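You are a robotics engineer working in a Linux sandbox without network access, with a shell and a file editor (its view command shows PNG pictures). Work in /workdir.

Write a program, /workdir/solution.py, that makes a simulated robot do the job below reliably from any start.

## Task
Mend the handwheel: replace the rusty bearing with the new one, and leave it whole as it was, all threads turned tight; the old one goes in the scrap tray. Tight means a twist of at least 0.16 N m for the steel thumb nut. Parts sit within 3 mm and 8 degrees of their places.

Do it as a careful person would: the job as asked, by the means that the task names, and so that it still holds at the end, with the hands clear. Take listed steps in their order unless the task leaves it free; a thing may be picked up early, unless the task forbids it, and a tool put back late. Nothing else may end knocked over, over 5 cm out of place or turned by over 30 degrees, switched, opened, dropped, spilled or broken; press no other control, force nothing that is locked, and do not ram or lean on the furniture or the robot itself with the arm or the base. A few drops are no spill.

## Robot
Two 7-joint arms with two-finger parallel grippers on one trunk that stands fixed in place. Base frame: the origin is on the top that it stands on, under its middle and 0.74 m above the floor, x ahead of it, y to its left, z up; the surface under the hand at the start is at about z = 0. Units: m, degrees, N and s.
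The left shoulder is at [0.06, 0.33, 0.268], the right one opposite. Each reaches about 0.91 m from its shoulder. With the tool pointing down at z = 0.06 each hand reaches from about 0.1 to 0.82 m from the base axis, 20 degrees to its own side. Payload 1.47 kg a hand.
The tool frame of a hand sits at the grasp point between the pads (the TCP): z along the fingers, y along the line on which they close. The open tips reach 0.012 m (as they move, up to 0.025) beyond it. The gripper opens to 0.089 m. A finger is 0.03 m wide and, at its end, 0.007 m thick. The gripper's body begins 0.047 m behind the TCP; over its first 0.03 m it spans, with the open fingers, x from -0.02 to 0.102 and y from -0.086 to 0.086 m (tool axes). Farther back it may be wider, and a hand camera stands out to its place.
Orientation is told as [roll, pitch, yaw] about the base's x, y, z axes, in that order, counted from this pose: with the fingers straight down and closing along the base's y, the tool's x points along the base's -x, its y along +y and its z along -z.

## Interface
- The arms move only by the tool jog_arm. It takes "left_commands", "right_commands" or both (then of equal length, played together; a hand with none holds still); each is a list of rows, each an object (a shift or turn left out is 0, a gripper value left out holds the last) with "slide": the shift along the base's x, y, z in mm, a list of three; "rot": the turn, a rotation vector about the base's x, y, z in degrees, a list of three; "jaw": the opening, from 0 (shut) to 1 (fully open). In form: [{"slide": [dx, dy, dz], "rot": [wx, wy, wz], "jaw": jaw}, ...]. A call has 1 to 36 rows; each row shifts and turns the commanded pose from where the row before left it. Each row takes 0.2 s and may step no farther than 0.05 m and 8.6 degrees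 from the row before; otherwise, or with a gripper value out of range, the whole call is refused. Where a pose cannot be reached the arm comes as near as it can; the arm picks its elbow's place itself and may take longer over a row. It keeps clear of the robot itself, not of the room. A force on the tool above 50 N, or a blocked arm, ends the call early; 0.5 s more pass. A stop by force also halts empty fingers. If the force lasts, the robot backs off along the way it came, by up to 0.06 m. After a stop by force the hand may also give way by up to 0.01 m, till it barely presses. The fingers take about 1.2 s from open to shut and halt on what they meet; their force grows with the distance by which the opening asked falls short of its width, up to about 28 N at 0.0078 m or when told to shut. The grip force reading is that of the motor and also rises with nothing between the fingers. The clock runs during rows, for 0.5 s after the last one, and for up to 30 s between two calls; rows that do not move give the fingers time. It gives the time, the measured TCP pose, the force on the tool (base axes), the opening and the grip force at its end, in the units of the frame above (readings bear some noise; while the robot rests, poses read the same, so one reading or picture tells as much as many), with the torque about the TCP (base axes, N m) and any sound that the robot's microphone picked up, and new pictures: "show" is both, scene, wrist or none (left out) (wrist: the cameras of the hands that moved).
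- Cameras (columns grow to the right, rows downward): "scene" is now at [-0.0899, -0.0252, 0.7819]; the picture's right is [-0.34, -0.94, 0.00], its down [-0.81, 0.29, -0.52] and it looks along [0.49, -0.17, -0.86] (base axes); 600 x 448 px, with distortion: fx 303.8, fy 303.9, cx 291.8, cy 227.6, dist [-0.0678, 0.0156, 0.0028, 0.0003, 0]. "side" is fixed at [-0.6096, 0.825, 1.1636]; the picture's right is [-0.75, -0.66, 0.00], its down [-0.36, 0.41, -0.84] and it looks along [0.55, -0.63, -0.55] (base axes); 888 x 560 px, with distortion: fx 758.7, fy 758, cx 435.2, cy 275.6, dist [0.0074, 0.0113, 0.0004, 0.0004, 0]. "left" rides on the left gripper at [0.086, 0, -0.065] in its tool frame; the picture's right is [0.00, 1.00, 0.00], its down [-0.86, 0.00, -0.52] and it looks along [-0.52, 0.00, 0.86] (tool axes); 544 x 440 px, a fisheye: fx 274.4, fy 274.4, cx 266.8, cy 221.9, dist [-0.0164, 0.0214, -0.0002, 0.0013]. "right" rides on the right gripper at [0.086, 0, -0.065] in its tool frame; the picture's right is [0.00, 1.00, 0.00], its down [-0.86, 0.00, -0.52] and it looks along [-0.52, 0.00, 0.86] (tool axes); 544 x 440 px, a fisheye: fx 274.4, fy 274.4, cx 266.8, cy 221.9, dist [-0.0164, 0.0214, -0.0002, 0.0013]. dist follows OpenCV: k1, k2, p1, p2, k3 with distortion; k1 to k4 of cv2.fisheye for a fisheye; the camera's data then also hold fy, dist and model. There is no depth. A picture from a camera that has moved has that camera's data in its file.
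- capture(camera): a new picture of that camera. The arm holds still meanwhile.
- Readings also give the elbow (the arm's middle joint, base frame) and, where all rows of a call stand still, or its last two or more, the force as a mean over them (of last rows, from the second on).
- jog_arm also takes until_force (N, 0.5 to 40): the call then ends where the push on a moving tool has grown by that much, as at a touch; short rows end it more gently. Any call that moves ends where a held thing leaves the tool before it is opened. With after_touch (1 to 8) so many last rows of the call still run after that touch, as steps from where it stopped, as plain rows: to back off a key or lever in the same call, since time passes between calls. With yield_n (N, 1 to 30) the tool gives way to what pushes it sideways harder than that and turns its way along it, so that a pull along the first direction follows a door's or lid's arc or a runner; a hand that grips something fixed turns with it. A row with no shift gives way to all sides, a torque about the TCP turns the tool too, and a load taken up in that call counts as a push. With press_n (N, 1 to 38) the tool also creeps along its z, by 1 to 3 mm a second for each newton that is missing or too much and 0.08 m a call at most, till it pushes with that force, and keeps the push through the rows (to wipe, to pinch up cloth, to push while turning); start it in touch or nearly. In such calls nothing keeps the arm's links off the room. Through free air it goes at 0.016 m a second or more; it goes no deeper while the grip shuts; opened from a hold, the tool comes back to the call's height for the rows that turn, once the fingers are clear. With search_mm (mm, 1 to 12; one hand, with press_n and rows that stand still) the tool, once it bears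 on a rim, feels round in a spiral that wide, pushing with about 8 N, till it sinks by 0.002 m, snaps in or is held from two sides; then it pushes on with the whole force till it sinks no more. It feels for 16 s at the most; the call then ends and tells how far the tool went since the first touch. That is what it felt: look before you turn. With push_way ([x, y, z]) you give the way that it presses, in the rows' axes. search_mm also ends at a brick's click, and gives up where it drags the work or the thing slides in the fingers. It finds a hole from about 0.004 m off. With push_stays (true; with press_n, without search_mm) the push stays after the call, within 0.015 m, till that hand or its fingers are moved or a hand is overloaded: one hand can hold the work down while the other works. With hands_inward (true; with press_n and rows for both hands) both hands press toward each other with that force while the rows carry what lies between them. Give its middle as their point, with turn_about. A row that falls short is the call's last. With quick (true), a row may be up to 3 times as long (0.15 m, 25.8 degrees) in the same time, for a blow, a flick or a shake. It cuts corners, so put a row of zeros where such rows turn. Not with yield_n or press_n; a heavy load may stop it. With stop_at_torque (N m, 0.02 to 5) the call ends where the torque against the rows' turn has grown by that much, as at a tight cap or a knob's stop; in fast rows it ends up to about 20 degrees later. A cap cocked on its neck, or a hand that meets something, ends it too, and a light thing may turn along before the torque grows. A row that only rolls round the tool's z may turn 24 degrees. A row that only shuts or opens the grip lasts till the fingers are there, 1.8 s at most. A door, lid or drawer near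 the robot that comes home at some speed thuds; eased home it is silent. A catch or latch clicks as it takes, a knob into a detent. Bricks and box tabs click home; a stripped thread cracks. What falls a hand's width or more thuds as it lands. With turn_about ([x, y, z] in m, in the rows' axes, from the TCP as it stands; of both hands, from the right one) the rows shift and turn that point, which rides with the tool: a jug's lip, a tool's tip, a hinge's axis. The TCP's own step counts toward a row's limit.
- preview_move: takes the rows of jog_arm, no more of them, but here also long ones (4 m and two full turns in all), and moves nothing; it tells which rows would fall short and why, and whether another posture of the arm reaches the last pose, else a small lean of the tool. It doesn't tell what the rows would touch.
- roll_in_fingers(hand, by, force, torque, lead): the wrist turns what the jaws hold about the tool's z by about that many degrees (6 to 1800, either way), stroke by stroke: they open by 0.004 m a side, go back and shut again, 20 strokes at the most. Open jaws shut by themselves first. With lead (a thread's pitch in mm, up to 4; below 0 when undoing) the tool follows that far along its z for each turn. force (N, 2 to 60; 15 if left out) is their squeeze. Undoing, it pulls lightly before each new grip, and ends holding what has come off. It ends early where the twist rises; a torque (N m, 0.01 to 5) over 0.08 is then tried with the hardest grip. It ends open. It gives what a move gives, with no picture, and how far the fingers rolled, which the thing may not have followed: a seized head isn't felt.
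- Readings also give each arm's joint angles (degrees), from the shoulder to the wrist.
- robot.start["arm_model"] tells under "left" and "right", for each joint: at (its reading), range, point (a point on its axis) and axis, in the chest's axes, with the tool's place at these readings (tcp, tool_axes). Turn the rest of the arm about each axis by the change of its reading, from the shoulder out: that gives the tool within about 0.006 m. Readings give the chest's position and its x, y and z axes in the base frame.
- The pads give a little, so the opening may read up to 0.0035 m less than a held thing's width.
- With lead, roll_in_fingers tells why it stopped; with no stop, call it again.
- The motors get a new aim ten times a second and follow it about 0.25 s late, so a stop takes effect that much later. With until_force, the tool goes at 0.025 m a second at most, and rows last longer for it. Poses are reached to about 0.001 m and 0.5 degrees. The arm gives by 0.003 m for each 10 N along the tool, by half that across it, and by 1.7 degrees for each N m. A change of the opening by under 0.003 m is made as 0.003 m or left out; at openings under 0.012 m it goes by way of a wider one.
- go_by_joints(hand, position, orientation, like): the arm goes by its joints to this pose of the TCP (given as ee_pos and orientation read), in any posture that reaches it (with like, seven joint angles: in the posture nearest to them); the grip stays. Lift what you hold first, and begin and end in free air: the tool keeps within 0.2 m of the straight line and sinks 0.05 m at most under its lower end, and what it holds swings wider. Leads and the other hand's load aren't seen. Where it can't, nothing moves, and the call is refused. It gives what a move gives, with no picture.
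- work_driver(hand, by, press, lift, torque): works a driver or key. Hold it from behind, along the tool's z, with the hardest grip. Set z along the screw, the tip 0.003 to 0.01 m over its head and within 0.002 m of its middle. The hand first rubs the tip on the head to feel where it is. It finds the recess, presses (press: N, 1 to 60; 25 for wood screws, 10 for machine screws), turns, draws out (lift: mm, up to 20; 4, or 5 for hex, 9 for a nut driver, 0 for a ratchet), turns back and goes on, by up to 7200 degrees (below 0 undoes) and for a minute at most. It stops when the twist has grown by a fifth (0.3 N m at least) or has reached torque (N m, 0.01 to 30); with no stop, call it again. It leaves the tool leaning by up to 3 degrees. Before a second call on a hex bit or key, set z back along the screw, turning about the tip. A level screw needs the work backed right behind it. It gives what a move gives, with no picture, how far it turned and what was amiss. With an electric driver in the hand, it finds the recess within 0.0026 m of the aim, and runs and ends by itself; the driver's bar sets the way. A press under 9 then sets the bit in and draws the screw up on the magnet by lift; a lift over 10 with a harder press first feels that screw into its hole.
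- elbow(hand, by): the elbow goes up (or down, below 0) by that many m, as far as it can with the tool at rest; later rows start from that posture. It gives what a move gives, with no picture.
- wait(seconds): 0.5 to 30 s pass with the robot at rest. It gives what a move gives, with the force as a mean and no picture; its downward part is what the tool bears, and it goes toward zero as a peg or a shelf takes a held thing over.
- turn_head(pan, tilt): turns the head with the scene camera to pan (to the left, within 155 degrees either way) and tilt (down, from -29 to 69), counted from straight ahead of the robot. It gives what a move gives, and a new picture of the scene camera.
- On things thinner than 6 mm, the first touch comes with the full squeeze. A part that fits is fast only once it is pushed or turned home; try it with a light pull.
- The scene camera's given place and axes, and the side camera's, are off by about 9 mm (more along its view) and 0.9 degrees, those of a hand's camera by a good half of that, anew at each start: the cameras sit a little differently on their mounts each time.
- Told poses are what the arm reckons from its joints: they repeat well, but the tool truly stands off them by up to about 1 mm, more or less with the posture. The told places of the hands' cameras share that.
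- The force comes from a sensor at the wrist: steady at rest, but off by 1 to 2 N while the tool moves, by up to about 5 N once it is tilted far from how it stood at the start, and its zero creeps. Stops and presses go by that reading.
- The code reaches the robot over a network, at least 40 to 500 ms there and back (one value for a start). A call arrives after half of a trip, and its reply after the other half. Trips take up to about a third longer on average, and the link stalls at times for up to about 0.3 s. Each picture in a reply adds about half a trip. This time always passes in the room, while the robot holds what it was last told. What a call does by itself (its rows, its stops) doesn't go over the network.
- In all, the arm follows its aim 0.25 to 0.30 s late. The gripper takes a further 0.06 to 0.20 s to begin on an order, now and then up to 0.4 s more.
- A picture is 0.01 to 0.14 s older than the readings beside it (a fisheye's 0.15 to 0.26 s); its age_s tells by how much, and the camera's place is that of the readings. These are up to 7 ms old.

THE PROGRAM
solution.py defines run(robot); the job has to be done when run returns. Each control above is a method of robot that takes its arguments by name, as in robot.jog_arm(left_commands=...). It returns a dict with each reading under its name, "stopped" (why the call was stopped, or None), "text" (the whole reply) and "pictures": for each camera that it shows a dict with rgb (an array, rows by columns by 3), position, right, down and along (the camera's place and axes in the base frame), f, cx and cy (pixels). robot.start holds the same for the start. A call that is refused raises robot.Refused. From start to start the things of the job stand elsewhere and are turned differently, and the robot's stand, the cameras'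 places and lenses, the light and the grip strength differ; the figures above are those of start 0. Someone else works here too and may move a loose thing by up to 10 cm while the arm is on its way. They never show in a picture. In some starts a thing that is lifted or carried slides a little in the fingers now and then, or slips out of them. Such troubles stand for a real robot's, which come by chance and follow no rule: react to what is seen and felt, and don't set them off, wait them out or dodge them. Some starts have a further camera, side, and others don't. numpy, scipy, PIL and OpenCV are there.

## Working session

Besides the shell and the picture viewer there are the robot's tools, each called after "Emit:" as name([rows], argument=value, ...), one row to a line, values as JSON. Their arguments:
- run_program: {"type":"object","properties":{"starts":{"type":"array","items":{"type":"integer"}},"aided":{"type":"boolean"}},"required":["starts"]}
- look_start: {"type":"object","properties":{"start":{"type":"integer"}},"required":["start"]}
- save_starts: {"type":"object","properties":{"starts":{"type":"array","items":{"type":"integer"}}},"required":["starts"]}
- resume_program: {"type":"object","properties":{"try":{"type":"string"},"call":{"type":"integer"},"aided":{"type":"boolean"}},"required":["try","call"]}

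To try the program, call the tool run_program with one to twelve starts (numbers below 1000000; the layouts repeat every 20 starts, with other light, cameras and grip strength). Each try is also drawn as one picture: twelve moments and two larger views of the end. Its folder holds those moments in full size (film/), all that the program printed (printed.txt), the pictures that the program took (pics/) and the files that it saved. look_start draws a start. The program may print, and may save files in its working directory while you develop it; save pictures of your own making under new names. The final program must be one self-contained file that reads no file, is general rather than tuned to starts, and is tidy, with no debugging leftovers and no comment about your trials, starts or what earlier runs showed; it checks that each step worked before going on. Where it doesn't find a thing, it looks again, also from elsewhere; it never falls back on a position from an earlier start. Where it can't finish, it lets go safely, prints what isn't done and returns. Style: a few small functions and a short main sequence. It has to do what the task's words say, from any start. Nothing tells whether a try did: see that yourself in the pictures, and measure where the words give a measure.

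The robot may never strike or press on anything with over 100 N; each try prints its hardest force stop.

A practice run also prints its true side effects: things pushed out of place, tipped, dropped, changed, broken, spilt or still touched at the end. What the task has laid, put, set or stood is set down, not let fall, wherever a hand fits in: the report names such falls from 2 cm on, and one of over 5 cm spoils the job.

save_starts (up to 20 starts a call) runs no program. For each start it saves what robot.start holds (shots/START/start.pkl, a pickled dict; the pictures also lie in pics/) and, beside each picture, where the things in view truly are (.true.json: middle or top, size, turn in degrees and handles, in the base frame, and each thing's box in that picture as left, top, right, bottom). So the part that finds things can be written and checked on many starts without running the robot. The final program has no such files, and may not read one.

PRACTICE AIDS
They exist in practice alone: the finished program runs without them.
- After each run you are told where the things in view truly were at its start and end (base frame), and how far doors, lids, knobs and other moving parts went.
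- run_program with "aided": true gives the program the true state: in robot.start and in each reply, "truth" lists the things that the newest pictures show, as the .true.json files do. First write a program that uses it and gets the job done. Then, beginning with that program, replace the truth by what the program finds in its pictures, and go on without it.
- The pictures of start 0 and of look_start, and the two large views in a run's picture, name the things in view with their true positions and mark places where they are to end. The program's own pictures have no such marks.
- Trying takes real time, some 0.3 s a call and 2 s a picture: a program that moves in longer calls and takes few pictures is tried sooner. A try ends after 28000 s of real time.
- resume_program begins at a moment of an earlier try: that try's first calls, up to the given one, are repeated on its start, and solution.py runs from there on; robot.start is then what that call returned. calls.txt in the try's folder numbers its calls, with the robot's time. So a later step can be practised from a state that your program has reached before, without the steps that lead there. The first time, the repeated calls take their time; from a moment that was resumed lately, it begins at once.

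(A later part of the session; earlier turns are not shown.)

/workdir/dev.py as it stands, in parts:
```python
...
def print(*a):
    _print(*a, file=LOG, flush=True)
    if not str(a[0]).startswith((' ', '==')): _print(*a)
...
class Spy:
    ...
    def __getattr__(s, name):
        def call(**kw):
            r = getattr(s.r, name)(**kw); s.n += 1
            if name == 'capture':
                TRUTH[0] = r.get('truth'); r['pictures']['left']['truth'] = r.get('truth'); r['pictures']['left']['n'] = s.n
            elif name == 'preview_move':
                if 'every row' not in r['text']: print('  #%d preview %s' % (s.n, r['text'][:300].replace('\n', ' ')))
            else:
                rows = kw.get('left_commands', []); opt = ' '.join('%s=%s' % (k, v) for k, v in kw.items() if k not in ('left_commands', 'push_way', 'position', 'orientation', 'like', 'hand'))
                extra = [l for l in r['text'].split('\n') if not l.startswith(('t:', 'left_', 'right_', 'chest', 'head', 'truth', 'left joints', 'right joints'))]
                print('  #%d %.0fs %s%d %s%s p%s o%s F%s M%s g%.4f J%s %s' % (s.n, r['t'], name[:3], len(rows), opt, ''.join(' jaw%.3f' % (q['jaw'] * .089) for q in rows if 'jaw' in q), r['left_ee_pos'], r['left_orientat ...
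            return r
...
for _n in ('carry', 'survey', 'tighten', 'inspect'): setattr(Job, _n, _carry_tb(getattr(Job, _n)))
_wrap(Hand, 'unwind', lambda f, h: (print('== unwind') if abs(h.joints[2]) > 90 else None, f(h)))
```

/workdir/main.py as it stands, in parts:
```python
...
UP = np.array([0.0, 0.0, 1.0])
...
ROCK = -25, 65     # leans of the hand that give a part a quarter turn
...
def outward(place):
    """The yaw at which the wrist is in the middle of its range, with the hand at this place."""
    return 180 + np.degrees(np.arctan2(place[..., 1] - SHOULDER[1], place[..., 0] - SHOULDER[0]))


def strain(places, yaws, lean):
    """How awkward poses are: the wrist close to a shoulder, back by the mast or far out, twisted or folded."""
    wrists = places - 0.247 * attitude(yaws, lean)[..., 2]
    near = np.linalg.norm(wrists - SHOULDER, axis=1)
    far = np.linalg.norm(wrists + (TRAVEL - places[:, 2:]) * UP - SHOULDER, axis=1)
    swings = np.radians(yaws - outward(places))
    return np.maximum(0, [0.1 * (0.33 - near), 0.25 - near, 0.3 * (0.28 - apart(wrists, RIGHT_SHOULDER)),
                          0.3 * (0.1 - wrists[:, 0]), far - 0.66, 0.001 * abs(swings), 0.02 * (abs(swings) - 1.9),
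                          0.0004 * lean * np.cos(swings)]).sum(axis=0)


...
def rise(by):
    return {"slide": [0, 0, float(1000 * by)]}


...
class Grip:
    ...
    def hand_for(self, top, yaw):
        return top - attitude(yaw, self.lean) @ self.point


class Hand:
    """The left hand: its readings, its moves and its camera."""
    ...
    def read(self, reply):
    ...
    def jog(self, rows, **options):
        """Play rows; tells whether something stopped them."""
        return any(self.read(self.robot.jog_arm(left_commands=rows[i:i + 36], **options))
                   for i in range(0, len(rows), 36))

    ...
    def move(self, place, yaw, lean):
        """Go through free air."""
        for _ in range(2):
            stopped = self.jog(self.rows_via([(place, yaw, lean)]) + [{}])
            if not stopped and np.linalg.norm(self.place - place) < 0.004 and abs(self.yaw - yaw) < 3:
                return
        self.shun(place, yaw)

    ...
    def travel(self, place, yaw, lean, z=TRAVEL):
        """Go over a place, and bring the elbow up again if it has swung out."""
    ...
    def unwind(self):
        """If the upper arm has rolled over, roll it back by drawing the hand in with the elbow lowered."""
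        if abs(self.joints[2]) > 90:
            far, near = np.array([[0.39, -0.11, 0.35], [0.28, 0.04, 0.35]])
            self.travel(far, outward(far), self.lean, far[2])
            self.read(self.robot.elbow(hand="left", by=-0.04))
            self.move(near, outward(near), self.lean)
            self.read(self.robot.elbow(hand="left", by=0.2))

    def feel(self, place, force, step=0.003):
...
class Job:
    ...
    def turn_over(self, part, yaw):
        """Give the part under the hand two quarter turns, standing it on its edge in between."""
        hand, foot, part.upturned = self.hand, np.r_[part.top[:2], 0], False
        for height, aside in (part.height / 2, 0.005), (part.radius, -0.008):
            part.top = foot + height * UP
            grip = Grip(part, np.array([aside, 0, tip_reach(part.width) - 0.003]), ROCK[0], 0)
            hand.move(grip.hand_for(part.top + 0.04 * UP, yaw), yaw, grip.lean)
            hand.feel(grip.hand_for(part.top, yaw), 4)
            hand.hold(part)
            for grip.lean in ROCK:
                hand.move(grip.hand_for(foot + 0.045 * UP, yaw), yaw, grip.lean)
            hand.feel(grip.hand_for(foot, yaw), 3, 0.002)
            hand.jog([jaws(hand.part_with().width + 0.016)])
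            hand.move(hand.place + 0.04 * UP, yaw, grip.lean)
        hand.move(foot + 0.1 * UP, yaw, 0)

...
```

Emit:
resume_program(try="026_start51", call=162)

```text
start 51: the program ran to its end; ended at 349 s after 2 calls; force stops 0; side effects: none; picture: runs/027_start51/film.png
truly, at the start (base frame, m): new bearing middle [0.282, 0.021, 0.007], turned 25.0 degrees; black collar middle [0.182, 0.07, 0.07], turned -90.0 degrees; graduated dial middle [0.182, 0.07, 0.086], turned -90.0 degrees; red handwheel middle [0.182, 0.07, 0.13], turned -90.0 degrees; brass washer middle [0.182, 0.07, 0.125], turned -90.0 degrees; steel thumb nut middle [0.182, 0.07, 0.136], turned -90.0 degrees; rusty bearing middle [0.182, 0.07, 0.057], turned -90.0 degrees; scrap tray top [0.251, -0.101, 0.004], turned -76.0 degrees; handwheel leaflet middle [0.471, 0.053, 0.133], turned -76.0 degrees; scrap tray middle [0.251, -0.101, 0.012], turned 104.0 degrees
truly, at the end (base frame, m): 
start [0.2854, 0.3518, 0.2102] [0.2, -25.1, -160.3] [99.0, -30.7, -90.7, 123.7, 162.9, -79.3, -139.4] None
up [0.2851, 0.3518, 0.326] [0.2, -24.8, -160.3] [83.7, -15.9, -80.2, 110.7, 175.3, -94.7, -152.7] None
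joints [0.2994, 0.0004, 0.4003] [0.0, 0.3, 125.9] [52.6, -12.3, 1.3, 101.7, 0.2, 90.4, -0.3] None
t_joint angles: [1.9, -24.9, -0.4, 55.0, -1.3, 70.0, -141.0]
right_elbow: [-0.016, -0.3329, 0.5561]
chest position: [-0.0001, 0.0001, 0.2681]
chest axes: [[1.0, 0.0, 0.0], [0.0, 1.0, 0.0], [0.0, 0.0, 1.0]]
head pan, tilt: [-10.5, 68.5]
hardest press of base, trunk or arm so far: 42 N
stops so far: 2
```

```bash
cd /workdir && grep -n -A12 "def unwind" main_v017.py main_v018.py; grep -l "== unwind" runs/*/log.txt | head -30; grep -h -A3 "== unwind" runs/018_*/log.txt | cut -c1-300 | head -20
```

```text
main_v018.py:404:    def unwind(self):
main_v018.py-405-        """If the arm has twisted out of its usual posture, bring it back, high over the bench."""
main_v018.py-406-        if abs(self.joints[2]) > 75:
main_v018.py-407-            place, yaw = np.r_[LOOKOUTS[0], 0.4], outward(LOOKOUTS[0])
main_v018.py-408-            self.travel(place, yaw, self.lean, OVERHEAD)
main_v018.py-409-            self.move(place, yaw, self.lean)
main_v018.py-410-            self.read(self.robot.go_by_joints(hand="left", position=place.tolist(), orientation=[0, self.lean, yaw],
main_v018.py-411-                                              like=[180 - yaw, 0, 0, 90, 0, 90, 0]))
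main_v018.py-412-
main_v018.py-413-    def feel(self, place, force, step=0.003):
main_v018.py-414-        """Go slowly, keeping the hand's attitude; tells whether it touched something first."""
main_v018.py-415-        n = int(np.linalg.norm(place - self.place) / step) + 1
main_v018.py-416-        return self.jog([{"slide": (1000 * (place - self.place) / n).tolist()}] * n, until_force=force)
runs/023_start47/log.txt
runs/023_start51/log.txt
runs/025_start51/log.txt
runs/026_start47/log.txt
runs/026_start51/log.txt
```

```bash
cd /workdir && for r in 023_start47 023_start51 026_start47; do grep -B2 -A5 -m1 "== unwind" runs/$r/log.txt | sed 's/ F\[.*g0/ g0/' | cut -c1-170; done; cat > solution.py <<'E'
import numpy as np
def show(tag, r): print(tag, r['left_ee_pos'], r['left_orientation'], r['left_joint angles'], r['stopped'])
def run(robot):
    show('start', robot.start)
    n = int((0.36 - robot.start['left_ee_pos'][2]) / 0.03)
    r = robot.jog_arm(left_commands=[{"slide":[0,0,30]}]*n); show('up', r)
    for pos, ori, like in [([0.3,0.0,0.4],[0,0,126],[54,0,0,95,0,85,0]), ([0.35,0.3,0.4],[0,0,175],[5,-10,0,110,0,80,0]), ([0.3,0.0,0.5],[0,0,126],[54,0,0,95,0,85,0]), ([0.45,0.1,0.45],[0,0,150],[30,10,0,80,0,85,0])]:
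        try:
            r = robot.go_by_joints(hand='left', position=pos, orientation=ori, like=like); show('joints', r)
            if r['left_joint angles'][5] > 0 and abs(r['left_joint angles'][2]) < 40: break
        except robot.Refused as e: print('refused', e)
E
```

```text
== reach nut
  #27 59s jog1  jaw0.048 p[0.393, -0.0716, 0.2097] o[-0.1, 30.2, -154.3] g0.0479 J[-64, -17, 120, 113, -18, 56, 94] 
== unwind
  #29 60s jog5  p[0.3936, -0.0713, 0.3108] o[0.0, 30.2, -154.2] g0.0479 J[-61, -11, 118, 102, -22, 71, 91] 
  #30 63s jog11  p[0.3889, -0.1109, 0.309] o[0.2, 29.8, 127.1] g0.0479 J[-46, 25, 108, 120, -39, 42, 27] 
  #31 64s jog3  p[0.3901, -0.1099, 0.351] o[-0.1, 30.4, 126.5] g0.0479 J[-48, 26, 112, 115, -38, 48, 26] 
  #32 66s elb0 by=0.2 p[0.3903, -0.1097, 0.3502] o[-0.2, 30.3, 126.4] g0.0479 J[-61, 17, 120, 116, -24, 43, 16] left hand out of reach, approached as far as the arm can: 
  #33 67s elb0 by=-0.04 p[0.3905, -0.1097, 0.3507] o[-0.1, 30.4, 126.5] g0.0479 J[-41, 35, 110, 114, -49, 55, 32] 
  #196 406s jog8  p[0.2778, 0.0126, 0.2091] o[0.0, 30.1, -114.2] g0.0413 J[-28, -11, 92, 120, -12, 79, 133] 
== mount new bearing
== unwind
  #198 409s jog5  p[0.2777, 0.0118, 0.3106] o[0.0, 30.1, -114.2] g0.0413 J[-14, -13, 76, 108, -11, 94, 126] 
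  #199 413s jog16  p[0.39, -0.1091, 0.3103] o[0.1, 29.8, 127.1] g0.0413 J[25, -7, 27, 122, 6, 35, -4] 
  #200 414s jog3  p[0.3901, -0.11, 0.3502] o[0.1, 30.1, 127.1] g0.0413 J[25, -9, 27, 117, 7, 41, -4] 
  #201 416s elb0 by=-0.04 p[0.3902, -0.1096, 0.3504] o[0.1, 30.1, 127.1] g0.0413 J[-31, -32, 69, 114, 45, 53, -30] 
  #202 419s jog8  p[0.28, 0.0395, 0.3498] o[0.1, 30.1, 127.0] g0.0413 J[-2, -61, 34, 143, 48, 69, -38] 
== reach nut
  #27 62s jog1  jaw0.048 p[0.3933, -0.073, 0.2101] o[0.2, 29.9, -154.5] g0.0479 J[-110, -10, 171, 112, -33, 61, 104] 
== unwind
  #29 64s jog5  p[0.3932, -0.0726, 0.3103] o[0.2, 29.9, -154.5] g0.0479 J[-97, -6, 159, 102, -29, 73, 96] 
  #30 66s jog11  p[0.391, -0.1103, 0.3098] o[-0.4, 30.1, 126.9] g0.0479 J[-81, 9, 136, 122, -12, 35, 9] 
  #31 68s jog3  p[0.3892, -0.1098, 0.3503] o[0.1, 29.8, 126.7] g0.0479 J[-79, 11, 136, 117, -13, 42, 9] 
  #32 69s elb0 by=0.2 p[0.3892, -0.1098, 0.3503] o[0.1, 29.8, 126.7] g0.0479 J[-79, 11, 136, 117, -13, 42, 9] left hand out of reach, approached as far as the arm can: ro
  #33 70s elb0 by=-0.04 p[0.389, -0.1098, 0.3504] o[0.1, 29.9, 126.8] g0.0479 J[-43, 32, 111, 114, -45, 53, 30] 
```

Emit:
resume_program(try="026_start47", call=27)

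```text
start 47: the program ran to its end; ended at 67 s after 2 calls; force stops 0; side effects: none; picture: runs/028_start47/film.png
truly, at the start (base frame, m): new bearing middle [0.218, -0.161, 0.007], turned -73.0 degrees; graduated dial middle [0.232, 0.12, 0.086], turned -90.0 degrees; red handwheel middle [0.232, 0.12, 0.13], turned -90.0 degrees; brass washer middle [0.232, 0.12, 0.125], turned -90.0 degrees; steel thumb nut middle [0.232, 0.12, 0.136], turned -90.0 degrees; rusty bearing middle [0.232, 0.12, 0.057], turned -90.0 degrees; scrap tray top [0.402, -0.07, 0.004], turned 90.0 degrees; handwheel leaflet middle [0.524, 0.23, 0.133], turned -102.0 degrees; scrap tray middle [0.402, -0.07, 0.012], turned -90.0 degrees
truly, at the end (base frame, m): new bearing middle [0.218, -0.161, 0.007], turned -73.0 degrees; graduated dial middle [0.232, 0.12, 0.086], turned -90.0 degrees; red handwheel middle [0.232, 0.12, 0.13], turned -90.0 degrees; brass washer middle [0.232, 0.12, 0.125], turned -90.0 degrees; steel thumb nut middle [0.232, 0.12, 0.136], turned -90.0 degrees; rusty bearing middle [0.232, 0.12, 0.057], turned -90.0 degrees; scrap tray top [0.402, -0.07, 0.004], turned 90.0 degrees; scrap tray middle [0.402, -0.07, 0.012], turned -90.0 degrees; handwheel leaflet middle [0.524, 0.23, 0.133], turned -102.0 degrees
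start [0.3933, -0.073, 0.2102] [0.2, 29.9, -154.5] [-109.9, -9.9, 171.0, 112.1, -33.0, 60.6, 103.8] None
up [0.3934, -0.0732, 0.3298] [0.2, 29.9, -154.6] [-89.9, -6.1, 151.2, 98.8, -27.8, 75.7, 93.8] None
joints [0.2996, 0.0001, 0.4003] [0.1, -0.1, 125.9] [52.4, -12.0, 1.3, 101.3, 0.4, 90.7, -0.4] None
```

Emit:
resume_program(try="025_start41", call=283)

```text
start 41: the program ran to its end; ended at 510 s after 2 calls; force stops 0; side effects: none; picture: runs/029_start41/film.png
truly, at the start (base frame, m): new bearing middle [0.222, -0.288, 0.007], turned -160.0 degrees; graduated dial middle [0.232, -0.08, 0.086], turned -90.0 degrees; red handwheel middle [0.232, -0.08, 0.13], turned -90.0 degrees; brass washer middle [0.232, -0.08, 0.125], turned -90.0 degrees; steel thumb nut middle [0.232, -0.08, 0.136], turned -90.0 degrees; rusty bearing middle [0.232, -0.08, 0.057], turned -90.0 degrees; scrap tray top [0.402, -0.27, 0.004], turned 90.0 degrees; handwheel leaflet middle [0.583, -0.143, 0.133], turned -93.0 degrees; scrap tray middle [0.402, -0.27, 0.012], turned -90.0 degrees
truly, at the end (base frame, m): new bearing middle [0.222, -0.288, 0.007], turned -160.0 degrees; black collar middle [0.232, -0.08, 0.07], turned -90.0 degrees; graduated dial middle [0.155, 0.148, 0.01], turned 30.0 degrees; red handwheel middle [0.401, -0.01, 0.034], turned 32.0 degrees; brass washer middle [0.38, -0.13, 0.003], turned -136.0 degrees; steel thumb nut middle [0.34, 0.09, 0.009], turned -11.0 degrees; rusty bearing middle [0.232, -0.08, 0.057], turned -90.0 degrees; scrap tray top [0.402, -0.27, 0.004], turned 90.0 degrees; handwheel leaflet middle [0.583, -0.143, 0.133], turned -93.0 degrees
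start [0.1722, 0.1527, 0.0652] [-0.3, 65.1, 13.6] [114.5, -77.5, -107.3, 145.0, -29.7, 79.2, -107.4] None
up [0.172, 0.1525, 0.3354] [-0.5, 64.9, 13.5] [109.5, -75.5, -64.5, 136.5, 3.9, 97.2, -86.9] None
joints [0.3004, -0.0003, 0.3999] [0.0, -0.2, 126.0] [54.2, -11.7, -0.2, 101.1, -0.1, 90.9, 0.0] None
```

```bash
cd /workdir && ls -d runs/019* runs/02[0-2]*; for r in runs/019* runs/02[0-2]*; do echo $r; head -c 1200 $r/printed.txt; grep -h " go_" $r/log.txt 2>/dev/null | cut -c1-250; done
```

```text
runs/019_start33
runs/019_start37
runs/019_start38
runs/019_start40
runs/020_start31
runs/020_start33
runs/020_start36
runs/020_start37
runs/020_start40
runs/020_start41
runs/021_start41
runs/022_start41
runs/019_start33
PUT collar plate TRUE [0.384, -0.028, 0.006] yaw -177.0 tilt 180 z [0.0, 0.012]
FETCHED TRUE [0.381, 0.069, 0.006] yaw -109.0 tilt 180 z [0.0, 0.012]
PUT new bearing edge TRUE [0.43, -0.051, 0.021] yaw 147.0 tilt 90 z [-0.008, 0.051]
Trying again: the fingers missed the new bearing.
Trying again: the fingers missed the new bearing.
FAILED the new bearing is not where it seems to be TRUE [0.43, -0.051, 0.021] yaw 147.0 tilt 90 z [-0.008, 0.051]
  #1 2s go_0  p[0.4626, 0.0058, 0.3526] o[0.0, 0.0, 0.0] F[0.1, 0.0, -0.1] M[-0.01, 0.02, 0.0] g0.0889 J[27, 8, 13, 87, -2, 85, -140] 
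  #337 603s go_0  p[0.2999, -0.0005, 0.4006] o[-0.3, 29.6, 126.0] F[0.1, 0.5, -1.3] M[-0.16, -0.06, -0.03] g0.0300 J[18, -41, 25, 131, 26, 59, -20] 
runs/019_start37
setup failed edge collar the collar is not where it seems to be
PUT nut plate TRUE [0.18, 0.096, 0.009] yaw -53.0 tilt 180 z [0.0, 0.017]
FETCHED TRUE [0.236, -0.087, 0.009] yaw 93.0 tilt 180 z [0.0, 0.017]
PUT new bearing tray TRUE [0.517, -0.116, 0.021] yaw -82.0 tilt 90 z [-0.005, 0.047]
FAILED the new bearing is not where it seems to be TRUE [0.517, -0.116, 0.021] yaw -82.0 tilt 90 z [-0.005, 0.047]
  #1 2s go_0  p[0.3639, 0.1438, 0.3901] o[0.0, 0.1, 0.2] F[-0.1, 0.1, 0.0] M[-0.02, -0.02, 0.0] g0.0888 J[63, -25, -23, 112, -10, 91, -138] 
runs/019_start38
PUT collar plate TRUE [0.334, -0.122, 0.006] yaw -164.0 tilt 180 z [0.0, 0.012]
FETCHED 
PUT new bearing edge 
Trying again: the hand finds no room round the new bearing.
FAILED the hand finds no room for the new bearing 
  #1 2s go_0  p[0.3895, -0.0385, 0.2995] o[0.2, 0.0, -0.1] F[0.2, 0.0, 0.1] M[0.01, 0.03, 0.0] g0.0889 J[42, 3, 6, 102, 0, 76, -132] 
runs/019_start40
setup failed edge collar the hand finds no room for the collar
setup failed plate nut the hand finds no room for the nut
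PUT new bearing tray TRUE [0.455, -0.255, 0.021] yaw -172.0 tilt 59 z [-0.005, 0.046]
FAILED the new bearing is not where it seems to be TRUE [0.455, -0.255, 0.021] yaw -172.0 tilt 59 z [-0.005, 0.046]
  #1 2s go_0  p[0.3905, -0.0314, 0.2993] o[0.1, 0.1, 0.0] F[-0.1, -0.1, -0.1] M[0.02, -0.01, 0.0] g0.0887 J[43, 2, 5, 103, 0, 75, -132] 
runs/020_start31
PUT washer rim TRUE [0.261, 0.274, 0.003] yaw 163.0 tilt 0 z [0.0, 0.005]
FETCHED TRUE [0.122, -0.05, 0.003] yaw 83.0 tilt 0 z [0.0, 0.005]
PUT collar spoke TRUE [0.285, 0.32, 0.006] yaw 83.0 tilt 0 z [0.0, 0.012]
FAILED the hand finds no room round the wheel TRUE [0.285, 0.32, 0.006] yaw 83.0 tilt 0 z [0.0, 0.012]
  #1 2s go_0  p[0.3648, 0.1419, 0.3225] o[0.0, 0.0, 0.0] F[0.1, 0.0, 0.0] M[0.01, 0.02, 0.0] g0.0887 J[47, -24, -12, 124, -5, 79, -143] 
runs/020_start33
PUT collar plate TRUE [0.37, -0.027, 0.006] yaw -159.0 tilt 180 z [0.0, 0.012]
FETCHED 
PUT new bearing edge 
Trying again: the hand finds no room round the new bearing.
FAILED the hand finds no room for the new bearing 
  #1 2s go_0  p[0.4626, 0.0058, 0.3526] o[0.0, 0.0, 0.0] F[0.2, -0.2, -0.1] M[0.02, 0.03, 0.0] g0.0889 J[27, 8, 13, 87, -2, 85, -140] 
runs/020_start36
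Trying again: the collar slipped out of the fingers.
PUT collar plate TRUE [0.198, 0.072, 0.006] yaw -94.0 tilt 180 z [0.0, 0.012]
Trying again: the hand did not get to [0.198 0.071 0.049].
FETCHED TRUE [0.38, -0.009, 0.006] yaw 41.0 tilt 180 z [0.0, 0.012]
PUT new bearing edge TRUE [0.2, -0.115, 0.021] yaw 95.0 tilt 90 z [-0.003, 0.045]
FETCHED TRUE [0.22, -0.129, 0.007] yaw 118.0 tilt 0 z [0.0, 0.014]
PUT collar rim TRUE [0.301, 0.297, 0.015] yaw 104.0 tilt 124 z [-0.006, 0.036]
FETCHED TRUE [0.381, -0.01, 0.006] yaw 47.0 tilt 180 z [0.0, 0.012]
PUT nut tray TRUE [0.381, -0.118, 0.009] yaw -94.0 tilt 0 z [0.0, 0.017]
FETCHED TRUE [0.301, -0.07, 0.009] yaw -144.0 tilt 0 z [0.0, 0.017]
  #1 2s go_0  p[0.3619, 0.1487, 0.4244] o[0.0, 0.0, -0.1] F[0.0, 0.1, 0.1] M[0.0, -0.01, 0.01] g0.0888 J[66, -24, -25, 105, -10, 97, -138] 
  #355 641s go_0  p[0.2999, -0.0002, 0.3999] o[-0.2, 0.2, 126.0] F[-0.6, -0.3, -0.2] M[0.04, -0.09, 0.0] g0.0584 J[53, -12, 1, 102, 0, 90, 0] 
  #603 1040s go_0  p[0.2999, 0.0, 0.3998] o[-0.1, 0.2, 126.1] F[-0.5, -0.1, 0.0] M[0.02, -0.06, -0.01] g0.0480 J[53, -12, 1, 102, 0, 90, 0] 
runs/020_start37
PUT collar edge TRUE [0.204, 0.196, 0.015] yaw -52.0 tilt 90 z [-0.007, 0.036]
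FETCHED TRUE [0.321, -0.15, 0.006] yaw 17.0 tilt 180 z [0.0, 0.012]
PUT nut plate TRUE [0.225, 0.065, 0.015] yaw 143.0 tilt 54 z [-0.007, 0.037]
Trying again: the hand finds no room round the nut.
Trying again: the hand finds no room round the nut.
Trying again: the hand finds no room round the nut.
Trying again: the hand finds no room round the nut.
Trying again: the hand finds no room round the nut.
Trying again: the hand finds no room round the nut.
Trying again: the hand finds no room round the nut.
Trying again: the hand finds no room round the nut.
Trying again: the hand finds no room round the nut.
Trying again: the hand finds no room round the nut.
FAILED the nut keeps getting away TRUE [0.224, 0.069, 0.012] yaw 168.0 tilt 35 z [-0.006, 0.03]
  #1 2s go_0  p[0.3639, 0.1438, 0.3901] o[0.0, 0.1, 0.2] F[-0.2, 0.0, -0.1] M[-0.01, -0.02, 0.0] g0.0888 J[63, -25, -23, 112, -10, 91, -138] 
runs/020_start40
setup failed edge collar the hand finds no room for the collar
PUT nut plate TRUE [0.218, -0.122, 0.015] yaw -92.0 tilt 90 z [-0.007, 0.038]
FETCHED TRUE [0.379, 0.093, 0.009] yaw -26.0 tilt 180 z [0.0, 0.017]
setup failed tray new bearing the hand finds no room round the new bearing
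Traceback (most recent call last):
  File "solution.py", line 1105, in _run
    _put(job, part, how)
    ~~~~^^^^^^^^^^^^^^^^
  File "solution.py", line 1084, in _put
    job.pick(part)
    ~~~~~~~~^^^^^^
  File "solution.py", line 788, in pick
    raise NoRoom(f"the hand finds no room round the {part.name}")
<run_path>.NoRoom: the hand finds no room round the new bearing

During handling of the above exception, another exception occurred:

Traceback (most recent call last):
  File "solution.py", line 1065, in run
    try: _run(Spy(robot))
         ~~~~^^^^^^^^^^^^
  File "solution.py", line 1109, in _run
    else: job.recover(part)
          ~~~~~~~~~~~^^^^^^
  File "solution.py", line 10  #1 2s go_0  p[0.3905, -0.0314, 0.2993] o[0.1, 0.1, 0.0] F[0.0, -0.1, 0.0] M[0.01, 0.0, 0.0] g0.0887 J[43, 2, 5, 103, 0, 75, -132] 
  #287 414s go_0  p[0.2996, 0.0003, 0.4002] o[-0.2, 25.0, 125.9] F[0.7, 0.3, -0.2] M[-0.02, 0.08, -0.06] g0.0485 J[21, -36, 23, 127, 20, 63, -16] 
runs/020_start41
PUT collar plate TRUE [0.146, -0.077, 0.006] yaw -172.0 tilt 180 z [0.0, 0.012]
Trying again: the hand did not get to [ 0.146 -0.076  0.049].
FETCHED 
Traceback (most recent call last):
  File "solution.py", line 1065, in run
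    try: _run(Spy(robot))
         ~~~~^^^^^^^^^^^^
  File "solution.py", line 1105, in _run
    _put(job, part, how)
    ~~~~^^^^^^^^^^^^^^^^
  File "solution.py", line 1078, in _put
    job.carry(part, _park_open(job)); g = Grip.planned(part, -45); yaw = job.plan(g, part.top)[1]
    ~~~~~~~~~^^^^^^^^^^^^^^^^^^^^^^^
  File "solution.py", line 932, in carry
    return deliver(part)
  File "solution.py", line 1024, in g
    return after(f, self, *a, **k)
  File "solution.py", line 1042, in _say
    print('==', f.__name__, *[getattr(x, 'name', '') for x in a]); return f(j, *a, **k)
                                                                          ~^^^^^^^^^^^^
  File "solution.py", line 812, in park
    top, yaw = self.plan(hand.grip, spots)  #1 2s go_0  p[0.3879, -0.0543, 0.3266] o[0.0, 0.0, -0.1] F[0.1, 0.0, 0.0] M[0.0, 0.01, 0.0] g0.0888 J[43, 5, 7, 95, -1, 80, -130] 
runs/021_start41
[ 0.2258 -0.2793  0.2096] 59.400000000000006 [-77. -26. 138.  99.  53.  54. -84.]
[ 0.3141 -0.0575  0.3103] 123.39999999999998 [-63.   6. 123. 107.  -5.  76.   4.]
[ 0.3151 -0.0569  0.4001] 123.39999999999998 [-61.   2. 119.  89.  -1.  92.   1.]
[ 0.3146 -0.0569  0.4   ] 123.5 [-100.    1.  157.   90.   -0.   91.    0.]
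405.1 None
[ 0.3147 -0.0573  0.4006] 123.39999999999998 [-120.    1.  176.   90.   -0.   91.    0.]
408.1 None
[ 0.315  -0.0577  0.4   ] 123.39999999999998 [-119.    1.  175.   90.   -0.   92.    0.]
412.3 None
[ 0.3156 -0.0571  0.2101] 123.39999999999998 [-89.  -0. 146. 120.  -0.  60.   0.]
{'at': [-60.0, -26.89, 20.32, 109.36, 8.98, 95.89, 139.27], 'range': [[-175.0, 175.0], [-116.0, 118.0], [-175.0, 175.0], [-3.0, 181.0], [-175.0, 175.0], [-95.0, 178.0], [-175.0, 175.0]], 'point': [[0.06, -0.33, 0.0], [0.06, -0.33, 0.0], [-0.0063, -0.2152, 0.2614], [0.0315, -0.2441, 0.2836], [0.2914, -0.452, 0.3955], [0.2914, -0.452, 0.3955], [0.349, -0.5019, 0.2987]], 'axis': [[0.0, 0.0, 1.0], [0.866, 0.5, 0.0], [-0.2262, 0.3917, 0.8919], [0.6572, 0.7372, -0.1571], [0.7533, -0.6493, 0.1045], [0.6531, 0.7573, -0.0018], [0.0003, -0.0027, -1.0]], 'slides': [False, False, False, Falruns/022_start41
 [ 0.2258 -0.2793  0.2096] 59 [-77. -26. 138.  99.  53.  54. -84.]
 [ 0.2996 -0.0006  0.3099] 126 [-74.  20. 136. 118. -14.  78.  13.]
up [ 0.2996 -0.0007  0.3094] 126 [-89.  17. 148. 118.  -9.  77.   8.]
r0.55 [ 0.3904 -0.1107  0.3495] 127 [-97. -19. 141.  77.  12.  88.  -8.]
down [ 0.3905 -0.1103  0.3505] 127 [-75. -37.  99.  75.  37.  97. -22.]
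near [0.2753 0.0425 0.3489] 127 [-22. -45.  49. 117.  33.  95. -33.]
up [0.2758 0.0425 0.3491] 127 [ 27. -25.  20. 119.   9.  84.  -9.]
mid [ 0.3298 -0.0305  0.3503] 127 [ 26.  -6.  26. 103.   3.  82.  -2.]
```

```bash
cd /workdir && head -3 runs/021_start41/calls.txt; tail -3 runs/021_start41/calls.txt; grep -n "J\[-77, -26, 138" runs/020_start41/log.txt | cut -c1-200; grep -n " go_" runs/020_start41/log.txt | cut -c1-250; tail -5 runs/020_start41/printed.txt | cut -c1-300
```

```text
1 2.0 s go_by_joints
2 2.8 s jog_arm
3 2.9 s preview_move
261 414.8 s jog_arm
262 415.8 s jog_arm
263 416.7 s elbow
269:  #251 395s jog8  p[0.2258, -0.2791, 0.2098] o[0.4, 29.8, 59.4] F[0.0, 0.0, -1.5] M[-0.03, 0.01, -0.01] g0.0413 J[-77, -26, 138, 99, 53, 54, -84] 
1:  #1 2s go_0  p[0.3879, -0.0543, 0.3266] o[0.0, 0.0, -0.1] F[0.1, 0.0, 0.0] M[0.0, 0.01, 0.0] g0.0888 J[43, 5, 7, 95, -1, 80, -130] 
           ~~~~~~~~~~~~^^
Refused: it found no way there; nothing moved
```

Emit:
resume_program(try="020_start41", call=251)

```text
start 41: the program ran to its end; ended at 400 s after 2 calls; force stops 0; side effects: hw bearing is still touched; picture: runs/030_start41/film.png
truly, at the start (base frame, m): new bearing middle [0.222, -0.288, 0.007], turned -160.0 degrees; graduated dial middle [0.232, -0.08, 0.086], turned -90.0 degrees; red handwheel middle [0.232, -0.08, 0.13], turned -90.0 degrees; brass washer middle [0.232, -0.08, 0.125], turned -90.0 degrees; steel thumb nut middle [0.232, -0.08, 0.136], turned -90.0 degrees; rusty bearing middle [0.232, -0.08, 0.057], turned -90.0 degrees; scrap tray top [0.402, -0.27, 0.004], turned 90.0 degrees; handwheel leaflet middle [0.583, -0.143, 0.133], turned -93.0 degrees; scrap tray middle [0.402, -0.27, 0.012], turned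 -90.0 degrees
truly, at the end (base frame, m): 
start [0.2258, -0.2793, 0.2096] [0.4, 29.8, 59.4] [-76.9, -26.1, 138.3, 98.9, 53.2, 54.5, -83.7] None
up [0.2252, -0.2796, 0.3588] [0.4, 29.7, 59.4] [-76.9, -21.5, 133.5, 81.9, 43.7, 71.7, -70.2] None
joints [0.3001, -0.0001, 0.3996] [0.0, -0.1, 125.8] [53.9, -11.9, 0.1, 101.3, 0.0, 90.7, -0.2] None
```

```bash
cd /workdir && python - <<'E'
s=open('main.py').read()
s=s.replace("""                          0.0004 * lean * np.cos(swings)]).sum(axis=0)""","""                          0.0004 * lean * np.cos(swings), 0.003 * (lean * np.cos(swings) - 32)]).sum(axis=0)""")
s=s.replace("""            for grip.lean in ROCK:
                hand.move(grip.hand_for(foot + 0.045 * UP, yaw), yaw, grip.lean)
""","""            grip.lean = ROCK[1]
            hand.travel(grip.hand_for(foot, yaw), yaw, grip.lean)
            hand.move(grip.hand_for(foot + 0.045 * UP, yaw), yaw, grip.lean)
""")
s=s.replace('''        """If the upper arm has rolled over, roll it back by drawing the hand in with the elbow lowered."""
        if abs(self.joints[2]) > 90:
            far, near = np.array([[0.39, -0.11, 0.35], [0.28, 0.04, 0.35]])
            self.travel(far, outward(far), self.lean, far[2])
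            self.read(self.robot.elbow(hand="left", by=-0.04))
            self.move(near, outward(near), self.lean)
            self.read(self.robot.elbow(hand="left", by=0.2))
''','''        """If the upper arm has rolled over or the wrist has folded back, go to the usual posture, high up."""
        for place in [0.3, 0.0, 0.4], [0.33, 0.2, 0.4], [0.33, -0.12, 0.4]:
            if abs(self.joints[2]) < 90 and self.joints[5] > 0:
                return
            yaw = outward(np.array(place))
            self.jog([rise((0.36 - self.place[2]) / 10)] * 10)
            with suppress(self.robot.Refused):
                self.read(self.robot.go_by_joints(hand="left", position=place, orientation=[0, 0, yaw],
                                                  like=[180 - yaw, 0, 0, 95, 0, 85, 0]))
''')
open('main.py','w').write(s)
d=open('dev.py').read()
d=d.replace("if abs(h.joints[2]) > 90 else None","if abs(h.joints[2]) > 90 or h.joints[5] < 0 else None")
d=d.replace("            r = getattr(s.r, name)(**kw); s.n += 1\n","""            try: r = getattr(s.r, name)(**kw); s.n += 1
            except s.Refused as e: print('  REFUSED', name, e); raise
""")
open('dev.py','w').write(d)
E
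cat > test_unwind.py <<'E'


def run(robot):
    h = Hand(robot); _print(h.place, h.joints)
    h.jog([rise((0.31 - h.place[2]) / 10)] * 10)
    h.move(np.array([0.3, 0, 0.31]), 126, 25); _print(h.place, h.joints)
    h.robot = Spy(robot); h.unwind(); _print(h.place, h.joints); _print(open('log.txt').read())
E
cat main.py dev.py test_unwind.py > solution.py
```

```text
(no output)
```

Emit:
resume_program(try="020_start41", call=251)

```text
start 41: the program ran to its end; ended at 407 s after 4 calls; force stops 0; side effects: none; picture: runs/031_start41/film.png
truly, at the start (base frame, m): new bearing middle [0.222, -0.288, 0.007], turned -160.0 degrees; graduated dial middle [0.232, -0.08, 0.086], turned -90.0 degrees; red handwheel middle [0.232, -0.08, 0.13], turned -90.0 degrees; brass washer middle [0.232, -0.08, 0.125], turned -90.0 degrees; steel thumb nut middle [0.232, -0.08, 0.136], turned -90.0 degrees; rusty bearing middle [0.232, -0.08, 0.057], turned -90.0 degrees; scrap tray top [0.402, -0.27, 0.004], turned 90.0 degrees; handwheel leaflet middle [0.583, -0.143, 0.133], turned -93.0 degrees; scrap tray middle [0.402, -0.27, 0.012], turned -90.0 degrees
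truly, at the end (base frame, m): 
[ 0.2249 -0.2795  0.1302] [-80.9, -31.9, 144.5, 102.2, 61.0, 47.7, -91.9]
[ 0.2998 -0.0004  0.3101] [-97.3, 36.0, 155.8, 141.5, -21.8, 48.2, 16.7]
[ 0.2996 -0.0003  0.4001] [54.3, -11.9, -0.3, 101.2, 0.1, 90.8, 0.0]
== unwind
  #1 402s jog10  p[0.2994, -0.0004, 0.3608] o[0.2, 25.2, 125.9] F[-0.1, 0.1, 0.0] M[-0.03, -0.01, 0.0] g0.0000 J[-95, 37, 157, 134, -21, 57, 16] 
  #2 406s go_0  p[0.2996, -0.0003, 0.4001] o[0.1, -0.1, 126.0] F[0.1, 0.2, -0.1] M[-0.03, 0.02, 0.0] g0.0000 J[54, -12, 0, 101, 0, 91, 0]
```

Emit:
resume_program(try="026_start47", call=27)

```text
start 47: the program ran to its end; ended at 74 s after 4 calls; force stops 0; side effects: none; picture: runs/032_start47/film.png
truly, at the start (base frame, m): new bearing middle [0.218, -0.161, 0.007], turned -73.0 degrees; graduated dial middle [0.232, 0.12, 0.086], turned -90.0 degrees; red handwheel middle [0.232, 0.12, 0.13], turned -90.0 degrees; brass washer middle [0.232, 0.12, 0.125], turned -90.0 degrees; steel thumb nut middle [0.232, 0.12, 0.136], turned -90.0 degrees; rusty bearing middle [0.232, 0.12, 0.057], turned -90.0 degrees; scrap tray top [0.402, -0.07, 0.004], turned 90.0 degrees; handwheel leaflet middle [0.524, 0.23, 0.133], turned -102.0 degrees; scrap tray middle [0.402, -0.07, 0.012], turned -90.0 degrees
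truly, at the end (base frame, m): new bearing middle [0.218, -0.161, 0.007], turned -73.0 degrees; graduated dial middle [0.232, 0.12, 0.086], turned -90.0 degrees; red handwheel middle [0.232, 0.12, 0.13], turned -90.0 degrees; brass washer middle [0.232, 0.12, 0.125], turned -90.0 degrees; steel thumb nut middle [0.232, 0.12, 0.136], turned -90.0 degrees; rusty bearing middle [0.232, 0.12, 0.057], turned -90.0 degrees; scrap tray top [0.402, -0.07, 0.004], turned 90.0 degrees; scrap tray middle [0.402, -0.07, 0.012], turned -90.0 degrees; handwheel leaflet middle [0.524, 0.23, 0.133], turned -102.0 degrees
[ 0.3933 -0.073   0.2102] [-109.9, -9.9, 171.0, 112.1, -33.0, 60.6, 103.8]
[ 0.3003 -0.0003  0.3089] [-75.8, 44.1, 140.3, 139.8, -39.5, 56.1, 30.2]
[0.2995 0.0002 0.4001] [52.3, -12.0, 1.4, 101.3, 0.3, 90.8, -0.5]
== unwind
  #1 70s jog10  p[0.3, 0.0001, 0.3603] o[0.1, 25.0, 126.1] F[-0.7, -0.6, 1.4] M[0.14, -0.05, 0.05] g0.0479 J[-75, 44, 144, 132, -36, 64, 28] 
  #2 74s go_0  p[0.2995, 0.0002, 0.4001] o[0.0, -0.1, 125.8] F[0.5, -0.3, -0.1] M[0.03, 0.07, -0.02] g0.0479 J[52, -12, 1, 101, 0, 91, 0]
```

```bash
cd /workdir && cp main.py main_v033.py && cat main.py dev.py > solution.py
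```

```text
(no output)
```

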